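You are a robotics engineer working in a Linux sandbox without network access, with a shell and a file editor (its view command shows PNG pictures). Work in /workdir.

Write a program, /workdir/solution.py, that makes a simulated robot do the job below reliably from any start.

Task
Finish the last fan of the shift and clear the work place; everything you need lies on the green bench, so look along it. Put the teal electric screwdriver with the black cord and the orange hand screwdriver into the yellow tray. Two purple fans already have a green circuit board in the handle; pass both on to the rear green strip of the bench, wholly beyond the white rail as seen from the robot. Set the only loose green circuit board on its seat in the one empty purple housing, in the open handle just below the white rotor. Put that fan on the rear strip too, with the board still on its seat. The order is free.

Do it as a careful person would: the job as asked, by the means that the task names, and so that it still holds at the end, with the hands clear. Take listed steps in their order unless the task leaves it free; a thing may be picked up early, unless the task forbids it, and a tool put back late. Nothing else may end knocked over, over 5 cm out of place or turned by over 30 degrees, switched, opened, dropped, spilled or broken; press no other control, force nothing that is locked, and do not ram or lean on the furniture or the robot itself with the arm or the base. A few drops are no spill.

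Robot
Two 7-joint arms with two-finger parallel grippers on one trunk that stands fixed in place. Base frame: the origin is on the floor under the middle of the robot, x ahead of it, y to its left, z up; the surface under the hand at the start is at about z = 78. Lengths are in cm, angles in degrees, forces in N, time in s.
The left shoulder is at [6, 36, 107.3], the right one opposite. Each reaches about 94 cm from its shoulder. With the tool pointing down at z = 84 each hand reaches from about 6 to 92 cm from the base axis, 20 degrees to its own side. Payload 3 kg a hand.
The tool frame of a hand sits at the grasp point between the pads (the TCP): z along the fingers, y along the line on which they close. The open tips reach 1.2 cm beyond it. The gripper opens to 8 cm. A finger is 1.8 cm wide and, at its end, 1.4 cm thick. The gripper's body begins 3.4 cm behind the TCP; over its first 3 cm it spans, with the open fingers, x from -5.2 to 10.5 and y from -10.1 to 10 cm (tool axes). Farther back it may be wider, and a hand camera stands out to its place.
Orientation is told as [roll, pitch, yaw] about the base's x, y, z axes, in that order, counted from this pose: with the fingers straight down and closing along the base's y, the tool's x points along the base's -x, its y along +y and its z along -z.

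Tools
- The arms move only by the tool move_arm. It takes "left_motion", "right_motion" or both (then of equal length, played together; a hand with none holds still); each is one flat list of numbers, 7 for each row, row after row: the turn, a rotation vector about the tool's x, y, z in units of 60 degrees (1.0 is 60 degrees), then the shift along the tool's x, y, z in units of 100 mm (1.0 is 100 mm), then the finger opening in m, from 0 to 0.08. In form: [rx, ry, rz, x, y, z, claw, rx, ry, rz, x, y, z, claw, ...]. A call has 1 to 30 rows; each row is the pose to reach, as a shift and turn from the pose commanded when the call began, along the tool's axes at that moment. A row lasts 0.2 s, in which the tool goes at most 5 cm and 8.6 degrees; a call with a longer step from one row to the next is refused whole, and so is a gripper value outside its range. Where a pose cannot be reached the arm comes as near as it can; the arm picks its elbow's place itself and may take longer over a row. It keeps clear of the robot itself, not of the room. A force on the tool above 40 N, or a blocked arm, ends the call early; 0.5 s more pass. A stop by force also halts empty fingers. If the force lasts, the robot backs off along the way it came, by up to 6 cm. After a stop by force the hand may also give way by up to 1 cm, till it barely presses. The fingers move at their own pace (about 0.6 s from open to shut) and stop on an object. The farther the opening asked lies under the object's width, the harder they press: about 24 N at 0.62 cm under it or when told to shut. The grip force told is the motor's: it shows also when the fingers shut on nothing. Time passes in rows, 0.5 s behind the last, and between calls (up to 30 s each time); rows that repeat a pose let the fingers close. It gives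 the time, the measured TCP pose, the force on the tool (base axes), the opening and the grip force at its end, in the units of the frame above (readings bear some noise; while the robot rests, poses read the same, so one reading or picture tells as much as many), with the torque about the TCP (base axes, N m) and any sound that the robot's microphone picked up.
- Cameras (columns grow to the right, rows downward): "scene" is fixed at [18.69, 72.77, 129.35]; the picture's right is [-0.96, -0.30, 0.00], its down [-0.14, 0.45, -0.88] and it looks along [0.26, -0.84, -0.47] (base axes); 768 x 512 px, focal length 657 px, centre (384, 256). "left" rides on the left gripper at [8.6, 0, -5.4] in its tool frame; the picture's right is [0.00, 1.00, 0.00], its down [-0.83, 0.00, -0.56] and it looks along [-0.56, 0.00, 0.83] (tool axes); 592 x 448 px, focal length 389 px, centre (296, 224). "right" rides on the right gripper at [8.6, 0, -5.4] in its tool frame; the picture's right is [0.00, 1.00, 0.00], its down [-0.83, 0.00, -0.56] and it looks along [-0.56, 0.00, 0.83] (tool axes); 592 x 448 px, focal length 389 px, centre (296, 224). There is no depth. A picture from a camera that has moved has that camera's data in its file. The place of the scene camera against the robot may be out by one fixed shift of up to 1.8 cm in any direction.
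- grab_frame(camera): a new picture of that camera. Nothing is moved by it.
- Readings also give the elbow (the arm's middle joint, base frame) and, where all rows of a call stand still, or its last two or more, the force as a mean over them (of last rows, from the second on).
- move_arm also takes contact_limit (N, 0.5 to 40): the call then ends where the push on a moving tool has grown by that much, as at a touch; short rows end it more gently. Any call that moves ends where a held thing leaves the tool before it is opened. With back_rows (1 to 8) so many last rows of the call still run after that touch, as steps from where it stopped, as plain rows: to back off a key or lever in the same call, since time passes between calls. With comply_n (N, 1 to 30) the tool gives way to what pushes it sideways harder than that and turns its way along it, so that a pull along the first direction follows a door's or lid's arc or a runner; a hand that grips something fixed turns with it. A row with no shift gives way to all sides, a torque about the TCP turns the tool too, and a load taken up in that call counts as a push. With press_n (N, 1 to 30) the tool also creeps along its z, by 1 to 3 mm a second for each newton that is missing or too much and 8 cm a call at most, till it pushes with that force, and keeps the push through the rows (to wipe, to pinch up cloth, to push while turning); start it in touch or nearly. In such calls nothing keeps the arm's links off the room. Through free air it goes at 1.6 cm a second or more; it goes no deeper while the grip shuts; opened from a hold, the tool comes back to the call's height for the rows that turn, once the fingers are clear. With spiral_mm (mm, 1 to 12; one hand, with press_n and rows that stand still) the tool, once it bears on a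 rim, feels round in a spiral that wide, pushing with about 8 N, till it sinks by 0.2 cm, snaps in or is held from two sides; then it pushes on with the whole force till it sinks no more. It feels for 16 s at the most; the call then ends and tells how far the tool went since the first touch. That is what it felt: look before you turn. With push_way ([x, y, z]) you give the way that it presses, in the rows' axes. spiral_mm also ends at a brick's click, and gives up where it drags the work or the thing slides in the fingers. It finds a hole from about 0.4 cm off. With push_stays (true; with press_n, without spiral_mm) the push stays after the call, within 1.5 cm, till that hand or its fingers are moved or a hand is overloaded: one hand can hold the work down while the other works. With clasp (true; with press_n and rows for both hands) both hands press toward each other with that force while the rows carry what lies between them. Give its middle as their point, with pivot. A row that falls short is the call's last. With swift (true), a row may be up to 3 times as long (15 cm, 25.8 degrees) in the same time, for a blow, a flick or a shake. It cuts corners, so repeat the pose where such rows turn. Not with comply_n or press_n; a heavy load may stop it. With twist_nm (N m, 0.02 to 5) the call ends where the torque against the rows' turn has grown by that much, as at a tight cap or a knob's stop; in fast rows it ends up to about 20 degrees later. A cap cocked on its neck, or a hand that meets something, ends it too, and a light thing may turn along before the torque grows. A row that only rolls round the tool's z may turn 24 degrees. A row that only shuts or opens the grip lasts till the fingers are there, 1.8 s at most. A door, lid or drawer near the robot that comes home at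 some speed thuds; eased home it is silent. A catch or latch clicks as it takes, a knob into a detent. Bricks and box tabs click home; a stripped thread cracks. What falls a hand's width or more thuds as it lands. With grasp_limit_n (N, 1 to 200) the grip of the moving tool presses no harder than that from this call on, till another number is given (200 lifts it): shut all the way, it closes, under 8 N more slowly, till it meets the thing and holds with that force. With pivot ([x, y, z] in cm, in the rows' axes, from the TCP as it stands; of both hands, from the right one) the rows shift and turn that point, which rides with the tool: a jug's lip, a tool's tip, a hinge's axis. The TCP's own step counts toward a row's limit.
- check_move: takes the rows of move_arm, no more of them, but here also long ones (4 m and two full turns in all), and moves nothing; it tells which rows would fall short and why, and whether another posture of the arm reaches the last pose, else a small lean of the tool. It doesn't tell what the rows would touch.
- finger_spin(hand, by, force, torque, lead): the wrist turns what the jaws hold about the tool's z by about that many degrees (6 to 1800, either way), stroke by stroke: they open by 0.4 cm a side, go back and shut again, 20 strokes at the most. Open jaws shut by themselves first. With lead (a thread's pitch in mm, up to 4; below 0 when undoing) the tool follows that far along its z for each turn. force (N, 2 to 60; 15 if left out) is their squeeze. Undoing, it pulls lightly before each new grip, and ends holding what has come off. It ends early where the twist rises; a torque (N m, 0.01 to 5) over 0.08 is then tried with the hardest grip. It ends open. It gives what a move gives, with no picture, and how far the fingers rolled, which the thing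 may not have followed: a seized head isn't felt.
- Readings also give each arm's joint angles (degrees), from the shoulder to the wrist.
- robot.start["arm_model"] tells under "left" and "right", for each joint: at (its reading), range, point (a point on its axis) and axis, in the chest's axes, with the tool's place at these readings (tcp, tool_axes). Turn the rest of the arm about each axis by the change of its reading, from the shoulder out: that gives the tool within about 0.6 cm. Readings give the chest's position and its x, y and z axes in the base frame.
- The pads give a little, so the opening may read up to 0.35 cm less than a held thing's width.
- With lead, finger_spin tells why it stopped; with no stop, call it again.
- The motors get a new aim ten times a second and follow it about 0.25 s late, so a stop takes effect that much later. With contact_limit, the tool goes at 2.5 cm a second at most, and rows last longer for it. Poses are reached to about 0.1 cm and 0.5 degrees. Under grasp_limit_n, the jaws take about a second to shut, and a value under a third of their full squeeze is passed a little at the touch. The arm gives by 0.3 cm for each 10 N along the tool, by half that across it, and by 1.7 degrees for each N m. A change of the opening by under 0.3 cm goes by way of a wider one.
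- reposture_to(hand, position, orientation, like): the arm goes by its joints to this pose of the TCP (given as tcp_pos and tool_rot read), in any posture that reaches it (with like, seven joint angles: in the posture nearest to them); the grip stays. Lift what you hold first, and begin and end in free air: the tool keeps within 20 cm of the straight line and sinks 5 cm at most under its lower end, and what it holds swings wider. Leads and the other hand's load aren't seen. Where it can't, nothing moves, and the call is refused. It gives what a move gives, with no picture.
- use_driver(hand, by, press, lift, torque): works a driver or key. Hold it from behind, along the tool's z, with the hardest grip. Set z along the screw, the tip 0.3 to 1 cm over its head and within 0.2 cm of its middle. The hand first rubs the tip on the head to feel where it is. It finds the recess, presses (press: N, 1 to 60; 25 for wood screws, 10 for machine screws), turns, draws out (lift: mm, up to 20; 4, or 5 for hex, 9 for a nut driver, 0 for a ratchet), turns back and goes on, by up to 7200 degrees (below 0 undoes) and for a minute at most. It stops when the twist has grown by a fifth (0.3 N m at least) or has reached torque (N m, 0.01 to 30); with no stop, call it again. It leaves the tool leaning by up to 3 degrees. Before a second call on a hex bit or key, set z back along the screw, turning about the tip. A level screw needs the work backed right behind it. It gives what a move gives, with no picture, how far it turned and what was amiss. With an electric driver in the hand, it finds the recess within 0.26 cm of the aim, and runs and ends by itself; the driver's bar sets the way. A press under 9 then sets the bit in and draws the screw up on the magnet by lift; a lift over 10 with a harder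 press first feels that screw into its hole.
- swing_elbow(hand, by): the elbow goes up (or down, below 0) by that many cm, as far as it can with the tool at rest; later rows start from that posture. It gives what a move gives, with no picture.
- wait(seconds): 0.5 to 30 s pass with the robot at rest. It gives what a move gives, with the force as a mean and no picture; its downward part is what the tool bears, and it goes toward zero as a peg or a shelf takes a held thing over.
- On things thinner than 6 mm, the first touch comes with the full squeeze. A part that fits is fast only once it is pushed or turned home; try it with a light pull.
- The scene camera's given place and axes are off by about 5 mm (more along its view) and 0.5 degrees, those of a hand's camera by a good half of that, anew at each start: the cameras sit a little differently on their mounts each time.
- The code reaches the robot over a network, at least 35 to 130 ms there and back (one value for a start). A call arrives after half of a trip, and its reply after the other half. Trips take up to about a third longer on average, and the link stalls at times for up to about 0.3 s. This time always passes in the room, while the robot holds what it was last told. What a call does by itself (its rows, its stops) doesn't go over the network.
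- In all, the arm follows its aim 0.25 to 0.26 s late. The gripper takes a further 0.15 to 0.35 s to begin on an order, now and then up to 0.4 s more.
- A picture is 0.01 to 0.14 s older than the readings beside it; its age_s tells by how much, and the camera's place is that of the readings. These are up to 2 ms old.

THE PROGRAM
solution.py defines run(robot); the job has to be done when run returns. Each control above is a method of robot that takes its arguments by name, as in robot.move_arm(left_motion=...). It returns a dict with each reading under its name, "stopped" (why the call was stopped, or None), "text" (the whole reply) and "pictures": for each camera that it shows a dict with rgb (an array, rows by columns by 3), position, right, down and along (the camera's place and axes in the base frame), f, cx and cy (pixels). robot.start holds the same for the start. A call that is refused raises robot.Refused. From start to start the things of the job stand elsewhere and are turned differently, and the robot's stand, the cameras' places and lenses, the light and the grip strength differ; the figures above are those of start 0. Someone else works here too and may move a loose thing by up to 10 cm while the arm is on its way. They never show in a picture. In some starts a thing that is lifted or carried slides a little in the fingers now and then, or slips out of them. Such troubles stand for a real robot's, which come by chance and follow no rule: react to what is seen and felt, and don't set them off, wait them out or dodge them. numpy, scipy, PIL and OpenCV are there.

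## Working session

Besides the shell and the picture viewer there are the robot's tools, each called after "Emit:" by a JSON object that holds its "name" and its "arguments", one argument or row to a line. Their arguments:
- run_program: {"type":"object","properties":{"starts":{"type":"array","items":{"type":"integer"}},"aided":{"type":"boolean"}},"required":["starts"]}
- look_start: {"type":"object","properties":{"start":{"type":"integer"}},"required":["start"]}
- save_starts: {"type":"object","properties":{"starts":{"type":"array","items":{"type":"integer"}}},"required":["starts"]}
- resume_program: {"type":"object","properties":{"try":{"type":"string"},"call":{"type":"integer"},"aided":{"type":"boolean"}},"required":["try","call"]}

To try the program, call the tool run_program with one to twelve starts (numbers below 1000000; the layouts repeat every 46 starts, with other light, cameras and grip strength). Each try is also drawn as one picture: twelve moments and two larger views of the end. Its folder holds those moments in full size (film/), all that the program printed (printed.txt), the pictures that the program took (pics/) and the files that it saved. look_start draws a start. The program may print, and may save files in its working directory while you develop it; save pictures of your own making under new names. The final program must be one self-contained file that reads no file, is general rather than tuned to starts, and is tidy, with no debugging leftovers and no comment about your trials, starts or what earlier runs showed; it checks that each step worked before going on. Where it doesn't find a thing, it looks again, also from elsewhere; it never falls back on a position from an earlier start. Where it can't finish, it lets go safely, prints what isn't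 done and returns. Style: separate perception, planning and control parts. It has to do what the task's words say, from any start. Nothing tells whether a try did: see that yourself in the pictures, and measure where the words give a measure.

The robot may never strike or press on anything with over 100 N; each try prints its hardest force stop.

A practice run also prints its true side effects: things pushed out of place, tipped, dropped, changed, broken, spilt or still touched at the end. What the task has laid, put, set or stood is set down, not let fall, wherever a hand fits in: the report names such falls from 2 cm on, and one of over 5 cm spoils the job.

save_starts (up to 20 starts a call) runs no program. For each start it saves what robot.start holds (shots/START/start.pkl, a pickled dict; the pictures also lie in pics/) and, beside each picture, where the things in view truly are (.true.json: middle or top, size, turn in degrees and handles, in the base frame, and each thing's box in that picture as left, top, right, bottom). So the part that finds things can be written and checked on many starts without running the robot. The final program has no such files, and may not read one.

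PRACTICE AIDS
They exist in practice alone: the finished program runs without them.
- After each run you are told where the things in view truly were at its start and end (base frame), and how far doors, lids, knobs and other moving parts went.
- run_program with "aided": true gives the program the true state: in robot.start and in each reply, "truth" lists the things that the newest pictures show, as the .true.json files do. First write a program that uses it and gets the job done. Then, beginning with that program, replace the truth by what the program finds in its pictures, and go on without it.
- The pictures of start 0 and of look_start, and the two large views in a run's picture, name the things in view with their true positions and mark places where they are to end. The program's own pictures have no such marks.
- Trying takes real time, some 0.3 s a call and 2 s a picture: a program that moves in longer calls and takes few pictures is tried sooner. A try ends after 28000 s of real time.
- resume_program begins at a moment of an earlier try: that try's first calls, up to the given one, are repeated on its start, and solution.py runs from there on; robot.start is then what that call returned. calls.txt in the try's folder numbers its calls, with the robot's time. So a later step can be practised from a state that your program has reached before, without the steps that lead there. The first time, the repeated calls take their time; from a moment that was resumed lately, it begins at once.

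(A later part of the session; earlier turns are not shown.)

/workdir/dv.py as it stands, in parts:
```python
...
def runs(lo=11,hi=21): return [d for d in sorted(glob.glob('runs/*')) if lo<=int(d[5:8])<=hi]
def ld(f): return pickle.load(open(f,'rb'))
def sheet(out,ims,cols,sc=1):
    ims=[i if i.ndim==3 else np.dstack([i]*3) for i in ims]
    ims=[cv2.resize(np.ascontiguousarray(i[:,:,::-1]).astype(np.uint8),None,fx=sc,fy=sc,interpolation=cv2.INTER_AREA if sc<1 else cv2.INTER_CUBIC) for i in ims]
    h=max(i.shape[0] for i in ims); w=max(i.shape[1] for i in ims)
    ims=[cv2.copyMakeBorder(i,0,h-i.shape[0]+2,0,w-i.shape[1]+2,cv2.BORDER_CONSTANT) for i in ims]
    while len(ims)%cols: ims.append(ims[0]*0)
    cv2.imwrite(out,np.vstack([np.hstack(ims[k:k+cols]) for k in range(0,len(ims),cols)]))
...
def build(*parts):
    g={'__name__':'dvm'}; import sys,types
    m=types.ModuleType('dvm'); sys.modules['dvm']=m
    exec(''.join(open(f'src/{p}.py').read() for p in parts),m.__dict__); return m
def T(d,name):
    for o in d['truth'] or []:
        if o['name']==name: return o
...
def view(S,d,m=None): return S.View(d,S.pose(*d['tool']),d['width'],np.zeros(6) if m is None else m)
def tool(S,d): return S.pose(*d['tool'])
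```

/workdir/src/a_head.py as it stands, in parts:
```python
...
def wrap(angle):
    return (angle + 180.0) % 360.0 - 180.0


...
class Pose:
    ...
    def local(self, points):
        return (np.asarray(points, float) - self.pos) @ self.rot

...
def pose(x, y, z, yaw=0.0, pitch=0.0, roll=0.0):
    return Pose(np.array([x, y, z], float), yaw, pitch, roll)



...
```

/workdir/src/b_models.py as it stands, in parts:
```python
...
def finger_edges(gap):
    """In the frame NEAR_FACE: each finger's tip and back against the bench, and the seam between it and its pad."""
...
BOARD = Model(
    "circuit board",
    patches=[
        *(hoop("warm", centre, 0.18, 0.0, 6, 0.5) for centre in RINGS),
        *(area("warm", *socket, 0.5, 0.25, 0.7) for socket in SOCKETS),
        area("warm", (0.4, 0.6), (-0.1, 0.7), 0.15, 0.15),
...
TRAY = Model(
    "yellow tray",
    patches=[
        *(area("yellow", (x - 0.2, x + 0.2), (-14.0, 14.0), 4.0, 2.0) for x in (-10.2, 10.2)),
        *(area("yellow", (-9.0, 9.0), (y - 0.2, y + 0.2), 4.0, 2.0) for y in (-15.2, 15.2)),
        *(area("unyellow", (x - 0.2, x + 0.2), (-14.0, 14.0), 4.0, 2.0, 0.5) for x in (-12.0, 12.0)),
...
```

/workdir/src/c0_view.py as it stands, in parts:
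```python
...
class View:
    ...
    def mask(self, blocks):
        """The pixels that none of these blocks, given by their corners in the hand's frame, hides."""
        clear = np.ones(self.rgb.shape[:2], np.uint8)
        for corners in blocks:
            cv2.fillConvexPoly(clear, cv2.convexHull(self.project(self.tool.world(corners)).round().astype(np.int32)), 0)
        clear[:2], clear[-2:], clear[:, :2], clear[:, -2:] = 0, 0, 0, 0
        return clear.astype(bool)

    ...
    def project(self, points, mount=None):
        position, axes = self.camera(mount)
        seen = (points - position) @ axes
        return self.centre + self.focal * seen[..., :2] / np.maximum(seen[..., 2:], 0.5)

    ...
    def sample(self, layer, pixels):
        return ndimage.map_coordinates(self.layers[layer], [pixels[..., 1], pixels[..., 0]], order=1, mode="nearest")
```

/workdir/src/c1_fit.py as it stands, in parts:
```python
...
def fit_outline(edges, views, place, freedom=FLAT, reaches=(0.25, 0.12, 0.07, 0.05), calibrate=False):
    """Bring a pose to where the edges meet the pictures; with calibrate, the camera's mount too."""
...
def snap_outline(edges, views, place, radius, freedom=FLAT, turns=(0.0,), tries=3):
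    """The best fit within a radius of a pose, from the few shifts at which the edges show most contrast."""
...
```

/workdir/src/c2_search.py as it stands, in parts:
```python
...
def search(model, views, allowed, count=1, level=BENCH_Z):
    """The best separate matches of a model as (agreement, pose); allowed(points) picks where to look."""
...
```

View /workdir/v/a.png

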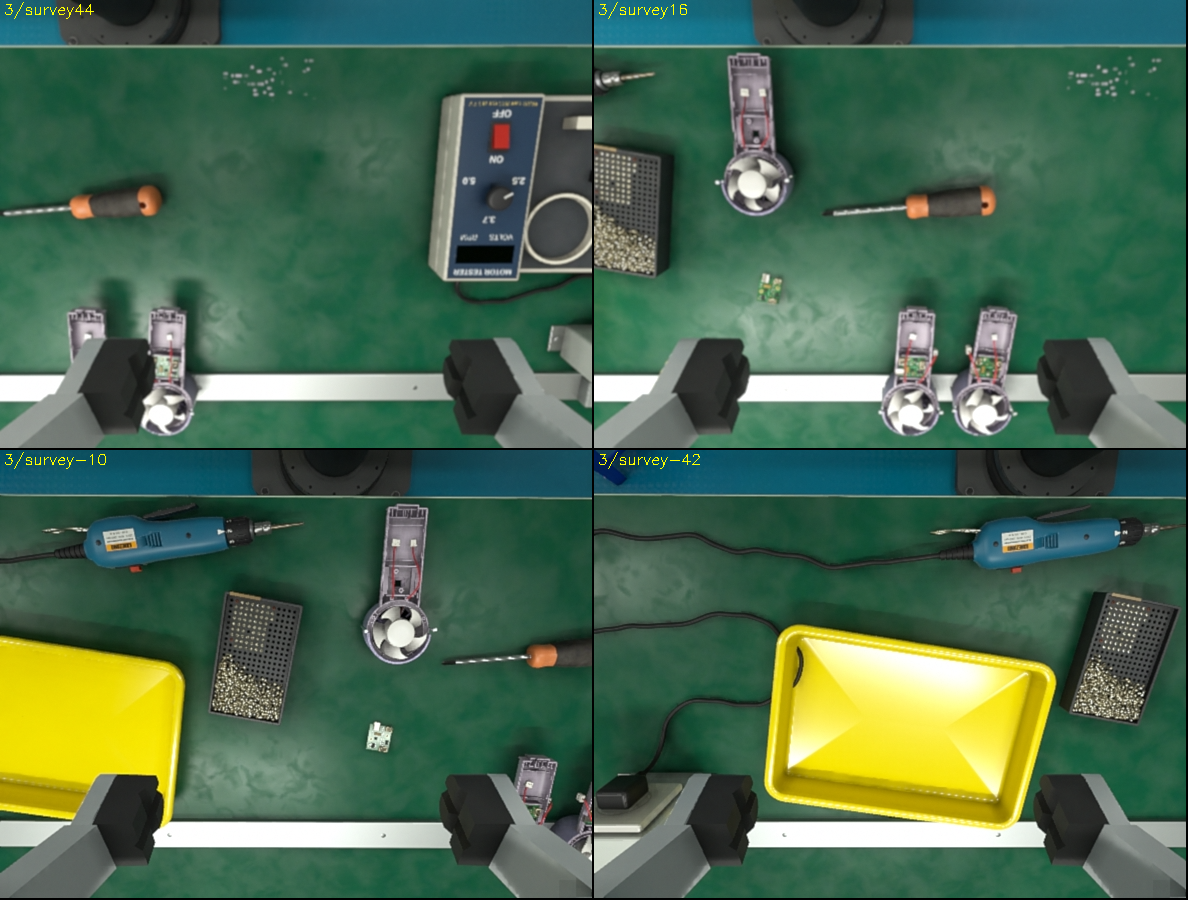

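```bash
cd /workdir; cat > t32.py <<'E'
from dv import *
import time
S=build('a_head','b_models','c0_view','c1_fit','c2_search')
def calib(ds):
    best=(0,np.zeros(6))
    for d in ds:
        if d['width']<7.9: continue
        v=view(S,d); v.clear=v.mask([])
        f=S.fit_outline(S.finger_edges(8.0),[v],v.tool@S.NEAR_FACE,np.zeros(6),(.6,.4,.25,.12,.07,.05),True)
        if f.support>best[0]: best=(f.support,v.mount.copy())
    return best
M={}
near=lambda p,r: (lambda pts: np.linalg.norm(pts-np.array(p)[:2],axis=1)<r)
for r in runs(11,12):
    ds=[ld(f) for f in sorted(glob.glob(r+'/survey*.pkl'))]
    m={s:calib([d for d in ds if d['side']==s]) for s in ('left','right')}; M[r]={s:m[s][1] for s in m}
    vs=[view(S,d,m[d['side']][1]) for d in ds]
    out=f"{r[5:]:12s} cal {m['left'][0]:.2f} {m['right'][0]:.2f}"
    TT={}
    for f in glob.glob(r+'/*.pkl'):
        for o in ld(f)['truth'] or []: TT[o['name']]=o
    dx=TT['left finished fan housing']['centre'][0]-63
    # rail profile
    xs=np.arange(64,74,0.02)+dx; 
    for v in vs:
        if v.tool.pos[1]==max(w.tool.pos[1] for w in vs if w.tool.pos[1]<0):
            for z in (0,0.8):
                P=np.dstack(np.broadcast_arrays(xs[:,None],v.tool.pos[1]+np.linspace(-4,4,9)[None],78+z)); b=v.sample('bench',v.project(P)).mean(1)
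                w=xs[b<0.5]-dx; out+=f' rail z{z} {w.min():.2f} {w.max():.2f}'
    o=TT['yellow tray']; sc,p=S.search(S.TRAY,vs,near(o['centre'],8))[0]; f=S.fit_outline(S.TRAY.edges,vs,p,S.FLAT,(1.5,0.8,0.4))
    out+=f" tray {sc:.2f} {(p.pos-o['centre'])[:2].round(1)} {(p.yaw-o['yaw'])%90:.0f} | {f.support:.2f} {(f.pose.pos-o['centre'])[:2].round(1)} {(f.pose.yaw-o['yaw'])%90:.0f}"
    print(out)
pickle.dump(M,open('cal3.pkl','wb'))
for r in runs(11,12):
    out=f'{r[5:]:12s}'
    for pat,model,name in (('electric_*',S.ELECTRIC,'electric screwdriver'),('hand_*',S.MANUAL,'hand screwdriver')):
        for f in glob.glob(f'{r}/{pat}.pkl'):
            d=ld(f); v=view(S,d,M[r][d['side']]); o=T(d,name)
            sc,p=S.search(model,[v],near(o['centre'],10))[0]; g=S.fit_outline(model.edges,[v],p,S.FLAT,(.6,.3,.15))
            out+=f" | {name[:4]} {sc:.2f} {p.local(o['centre'])[:2].round(2)} {S.wrap(p.yaw-o['yaw']):.1f}  e {g.support:.2f} {g.pose.local(o['centre'])[:2].round(2)} {S.wrap(g.pose.yaw-o['yaw']):.1f}"
    print(out)
E
python t32.py
```

```text
011_start1   cal 0.92 0.70 rail z0 66.34 70.42 rail z0.8 65.76 69.78 tray 0.99 [-0.8  0.7] 0 | 0.53 [-0.3  0.1] 0
012_start10  cal 0.84 0.88 rail z0 66.48 70.40 rail z0.8 65.98 69.86 tray 1.00 [-0.5  0.1] 90 | 0.53 [0.  0.5] 90
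012_start11  cal 0.92 0.86 rail z0 66.22 70.20 rail z0.8 65.74 69.66 tray 1.00 [-0.5  0.2] 90 | 0.47 [-0.1  0.2] 90
012_start15  cal 0.89 0.78 rail z0 66.34 70.28 rail z0.8 65.88 69.74 tray 0.99 [-0.8  0.7] 0 | 0.56 [-0.2  0.1] 0
012_start17  cal 1.00 1.00 rail z0 66.38 70.42 rail z0.8 65.72 69.70 tray 1.00 [-0.8  0.7] 0 | 0.60 [-0.3  0.1] 0
012_start2   cal 1.00 0.99 rail z0 66.40 70.50 rail z0.8 65.74 69.76 tray 1.00 [-0.3 -0.5] 88 | 0.43 [-0.4  0.1] 1
012_start3   cal 0.92 0.71 rail z0 66.44 70.44 rail z0.8 65.88 69.82 tray 1.00 [-0.4 -0.3] 1 | 0.51 [0.  0.1] 1
012_start4   cal 1.00 0.87 rail z0 66.38 70.38 rail z0.8 65.74 69.66 tray 1.00 [-0.8  0.7] 0 | 0.44 [-0.3  0.2] 0
012_start5   cal 1.00 0.99 rail z0 66.46 70.80 rail z0.8 65.80 70.06 tray 1.00 [-0.5  0.6] 0 | 0.51 [-0.2  0. ] 90
012_start7   cal 1.00 0.99 rail z0 66.30 70.32 rail z0.8 65.64 69.60 tray 1.00 [-0.8 -0.3] 0 | 0.43 [-0.3  0.2] 0
012_start8   cal 1.00 0.95 rail z0 66.42 70.50 rail z0.8 65.78 69.78 tray 0.99 [0.2 0.7] 0 | 0.40 [-0.2  0. ] 0
011_start1   | elec 0.98 [ 0.14 -0.03] 91.5  e 0.63 [0.04 0.  ] 90.3 | elec 0.96 [-0.21  0.16] 91.5  e 0.73 [0.06 0.08] 89.9 | hand 0.97 [-0.39  0.32] 0.7  e 0.76 [-0.04  0.05] 0.1 | hand 0.99 [-0.22  0.07] 0.0  e 0.91 [-0.04  0.  ] -0.3
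012_start10  | elec 0.98 [0.04 0.37] 89.0  e 0.88 [0.04 0.06] 90.2 | elec 0.98 [0.03 0.37] 89.0  e 0.94 [-0.03  0.14] 90.2 | hand 0.97 [-0.22 -0.18] -0.5  e 0.89 [ 0.04 -0.04] -0.5 | hand 0.99 [-0.08 -0.03] -0.5  e 0.89 [ 0.09 -0.11] -0.5
012_start11  | elec 0.98 [-0.1   0.41] 89.0  e 0.97 [-0.    0.12] 89.9 | hand 0.95 [-0.4 -0.3] -0.2  e 0.87 [-0.07 -0.26] 0.1
012_start15  | elec 0.99 [0.12 0.12] 87.8  e 0.70 [ 0.21 -0.03] 89.7 | elec 0.96 [-0.11  0.14] 91.5  e 0.80 [0.15 0.02] 90.1 | hand 0.88 [-0.36  0.2 ] -0.3  e 0.68 [-0.11  0.07] -0.3 | hand 0.96 [-0.4  -0.07] 1.0  e 0.82 [-0.05 -0.01] 0.1
012_start17  | elec 0.99 [0.19 0.48] 89.0  e 0.73 [0.08 0.12] 89.9 | hand 0.99 [-0.39  0.03] -2.0  e 0.81 [-0.12 -0.03] -0.7
012_start2   | elec 0.97 [-0.16 -0.2 ] 91.5  e 0.88 [ 0.1  -0.12] 90.1 | hand 0.98 [-0.16  0.16] -1.2  e 0.95 [0.02 0.12] -0.7
012_start3   | elec 0.99 [0.26 0.12] 90.2  e 0.62 [ 0.15 -0.04] 89.9 | elec 0.97 [0.28 0.23] 92.7  e 0.83 [-0.16  0.12] 90.1 | hand 0.97 [-0.19  0.17] 0.0  e 0.69 [-0.03 -0.02] -0.4 | hand 0.97 [-0.21 -0.09] 0.0  e 0.63 [ 0.15 -0.13] -0.3
012_start4   | elec 0.99 [0.29 0.08] 91.5  e 0.78 [ 0.09 -0.01] 90.0 | hand 0.92 [-0.32 -0.07] 0.0  e 0.73 [-0.16  0.09] 0.1
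012_start5   | elec 0.99 [ 0.26 -0.03] 91.4  e 0.84 [-0.02  0.13] 90.1 | elec 0.98 [ 0.15 -0.01] 90.3  e 0.75 [-0.02  0.11] 90.3 | hand 0.99 [-0.37 -0.19] -0.2  e 0.87 [-0.02 -0.06] 0.1 | hand 0.99 [-0.29 -0.18] -0.2  e 0.89 [ 0.03 -0.05] 0.0
012_start7   | elec 0.94 [-0.35  0.06] 91.5  e 0.70 [-0.02 -0.01] 90.0 | elec 0.96 [-0.25 -0.09] 91.5  e 0.71 [0.02 0.01] 90.0 | hand 0.98 [-0.14  0.13] 0.0  e 0.90 [0.07 0.06] -0.4 | hand 0.98 [-0.16  0.04] -0.1  e 0.75 [-0.    0.04] -0.4
012_start8   | elec 0.96 [ 0.15 -0.01] 90.3  e 0.86 [0.01 0.1 ] 89.9 | elec 0.93 [-0.07  0.27] 90.2  e 0.75 [0.07 0.06] 90.0 | hand 0.98 [-0.38  0.12] -0.6  e 0.90 [ 0.02 -0.  ] -0.7 | hand 0.99 [-0.3   0.12] -1.7  e 0.93 [0.02 0.06] -0.7
```

```bash
cd /workdir; cat > t33.py <<'E'
from dv import *
import time
S=build('a_head','b_models','c0_view','c1_fit','c2_search')
M=ld('cal3.pkl')
near=lambda p,r: (lambda pts: np.linalg.norm(pts-np.array(p)[:2],axis=1)<r)
def test(v,c,n=1):
    out=''
    for sc,p in S.search(S.FAN,[v],near(c,14),n):
        f=S.snap_outline(S.FAN_SHELL,[v],p,0.9,S.LEVEL,(-3,0,3))
        e=S.fit_outline(S.EMPTY_SEAT,[v],f.pose,S.FLAT,(0.1,0.05)); b=S.snap_outline(S.BOARD.edges,[v],f.pose@S.SEAT,0.3,S.FLAT)
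        out+=f' | {sc:.2f} sh {f.support:.2f} z {f.pose.pos[2]:.1f} d {np.linalg.norm((f.pose.pos-p.pos)[:2]):.1f} empty {e.support:.2f} board {b.support:.2f}'
    return out
ims=[]
for r in runs(11,12):
    out=f'{r[5:]:12s}'
    d=ld(sorted(glob.glob(r+'/fan_?0.pkl'))[0]); out+=test(view(S,d,M[r][d['side']]),T(d,'current fan housing')['centre'])
    d=ld(glob.glob(r+'/done_l0.pkl')[0]); out+=test(view(S,d,M[r][d['side']]),T(d,'left finished fan housing')['centre'],2); ims.append(d['rgb'])
    print(out)
for f in glob.glob('runs/0[12][0-9]*/end0.pkl'):
    d=ld(f); print(f[5:],test(view(S,d,d['mount']),T(d,'current fan housing')['centre']))
sheet('v/a.png',ims[:4],2)
E
time python t33.py
```

```text
011_start1   | 0.97 sh 0.97 z 78.0 d 0.1 empty 0.93 board 0.36 | 0.93 sh 0.56 z 77.9 d 0.3 empty 0.37 board 0.54 | 0.86 sh 0.57 z 77.9 d 0.4 empty 0.41 board 0.55
012_start10  | 0.97 sh 0.99 z 78.0 d 0.2 empty 1.00 board 0.47 | 0.92 sh 0.64 z 77.9 d 0.2 empty 0.46 board 0.65 | 0.89 sh 0.61 z 77.9 d 0.3 empty 0.37 board 0.67
012_start11  | 0.94 sh 0.99 z 78.1 d 0.1 empty 0.87 board 0.37 | 0.93 sh 0.60 z 77.9 d 0.5 empty 0.53 board 0.66 | 0.90 sh 0.63 z 78.0 d 0.4 empty 0.44 board 0.64
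012_start15  | 0.96 sh 0.98 z 78.0 d 0.2 empty 0.94 board 0.29 | 0.94 sh 0.59 z 77.9 d 0.3 empty 0.54 board 0.65 | 0.88 sh 0.96 z 78.7 d 0.3 empty 0.26 board 0.69
012_start17  | 0.99 sh 0.96 z 78.0 d 0.1 empty 0.93 board 0.38 | 0.93 sh 0.96 z 78.8 d 0.1 empty 0.60 board 0.74 | 0.87 sh 0.95 z 78.7 d 0.3 empty 0.32 board 0.66
012_start2   | 0.96 sh 0.99 z 78.0 d 0.2 empty 0.99 board 0.47 | 0.93 sh 0.61 z 77.9 d 0.3 empty 0.53 board 0.67 | 0.85 sh 0.59 z 78.1 d 0.2 empty 0.40 board 0.68
012_start3   | 0.86 sh 0.96 z 78.0 d 0.2 empty 0.94 board 0.26 | 0.93 sh 0.95 z 78.7 d 0.1 empty 0.51 board 0.69 | 0.89 sh 0.96 z 78.7 d 0.2 empty 0.24 board 0.65
012_start4   | 0.96 sh 0.99 z 78.0 d 0.1 empty 1.00 board 0.37 | 0.91 sh 0.52 z 78.0 d 0.2 empty 0.38 board 0.66 | 0.88 sh 0.96 z 78.7 d 0.7 empty 0.47 board 0.72
012_start5   | 0.94 sh 0.98 z 78.0 d 0.2 empty 0.97 board 0.34 | 0.89 sh 0.53 z 78.0 d 0.2 empty 0.53 board 0.60 | 0.85 sh 0.57 z 78.7 d 0.7 empty 0.35 board 0.71
012_start7   | 0.96 sh 0.97 z 78.0 d 0.1 empty 0.99 board 0.36 | 0.93 sh 0.95 z 78.8 d 0.0 empty 0.60 board 0.75 | 0.88 sh 0.59 z 77.9 d 0.4 empty 0.37 board 0.58
012_start8   | 0.96 sh 0.99 z 78.0 d 0.2 empty 0.99 board 0.44 | 0.94 sh 0.55 z 78.0 d 0.2 empty 0.46 board 0.73 | 0.88 sh 0.60 z 78.0 d 0.4 empty 0.41 board 0.67
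022_start4/end0.pkl  | 0.93 sh 0.98 z 78.0 d 0.2 empty 0.85 board 0.87
015_start0/end0.pkl  | 0.97 sh 0.91 z 78.0 d 0.2 empty 0.41 board 0.82
018_start3/end0.pkl  | 0.48 sh 0.08 z 77.7 d 1.2 empty 0.00 board 0.01
018_start2/end0.pkl  | 0.96 sh 1.00 z 78.0 d 0.1 empty 0.81 board 0.88
019_start2/end0.pkl  | 0.97 sh 0.98 z 78.0 d 0.2 empty 0.79 board 0.86
019_start0/end0.pkl  | 0.96 sh 0.98 z 78.1 d 0.1 empty 0.94 board 0.40
018_start0/end0.pkl  | 0.97 sh 0.97 z 78.0 d 0.2 empty 0.57 board 0.90
022_start2/end0.pkl  | 0.96 sh 0.99 z 78.0 d 0.0 empty 0.65 board 0.84
016_start0/end0.pkl  | 0.95 sh 0.90 z 78.0 d 0.1 empty 0.29 board 0.32
013_start2/end0.pkl  | 0.88 sh 0.93 z 77.9 d 0.2 empty 0.38 board 0.36
013_start0/end0.pkl  | 0.96 sh 0.99 z 78.1 d 0.2 empty 0.40 board 0.45
real	0m16.685s
user	0m16.008s
sys	0m0.900s
```

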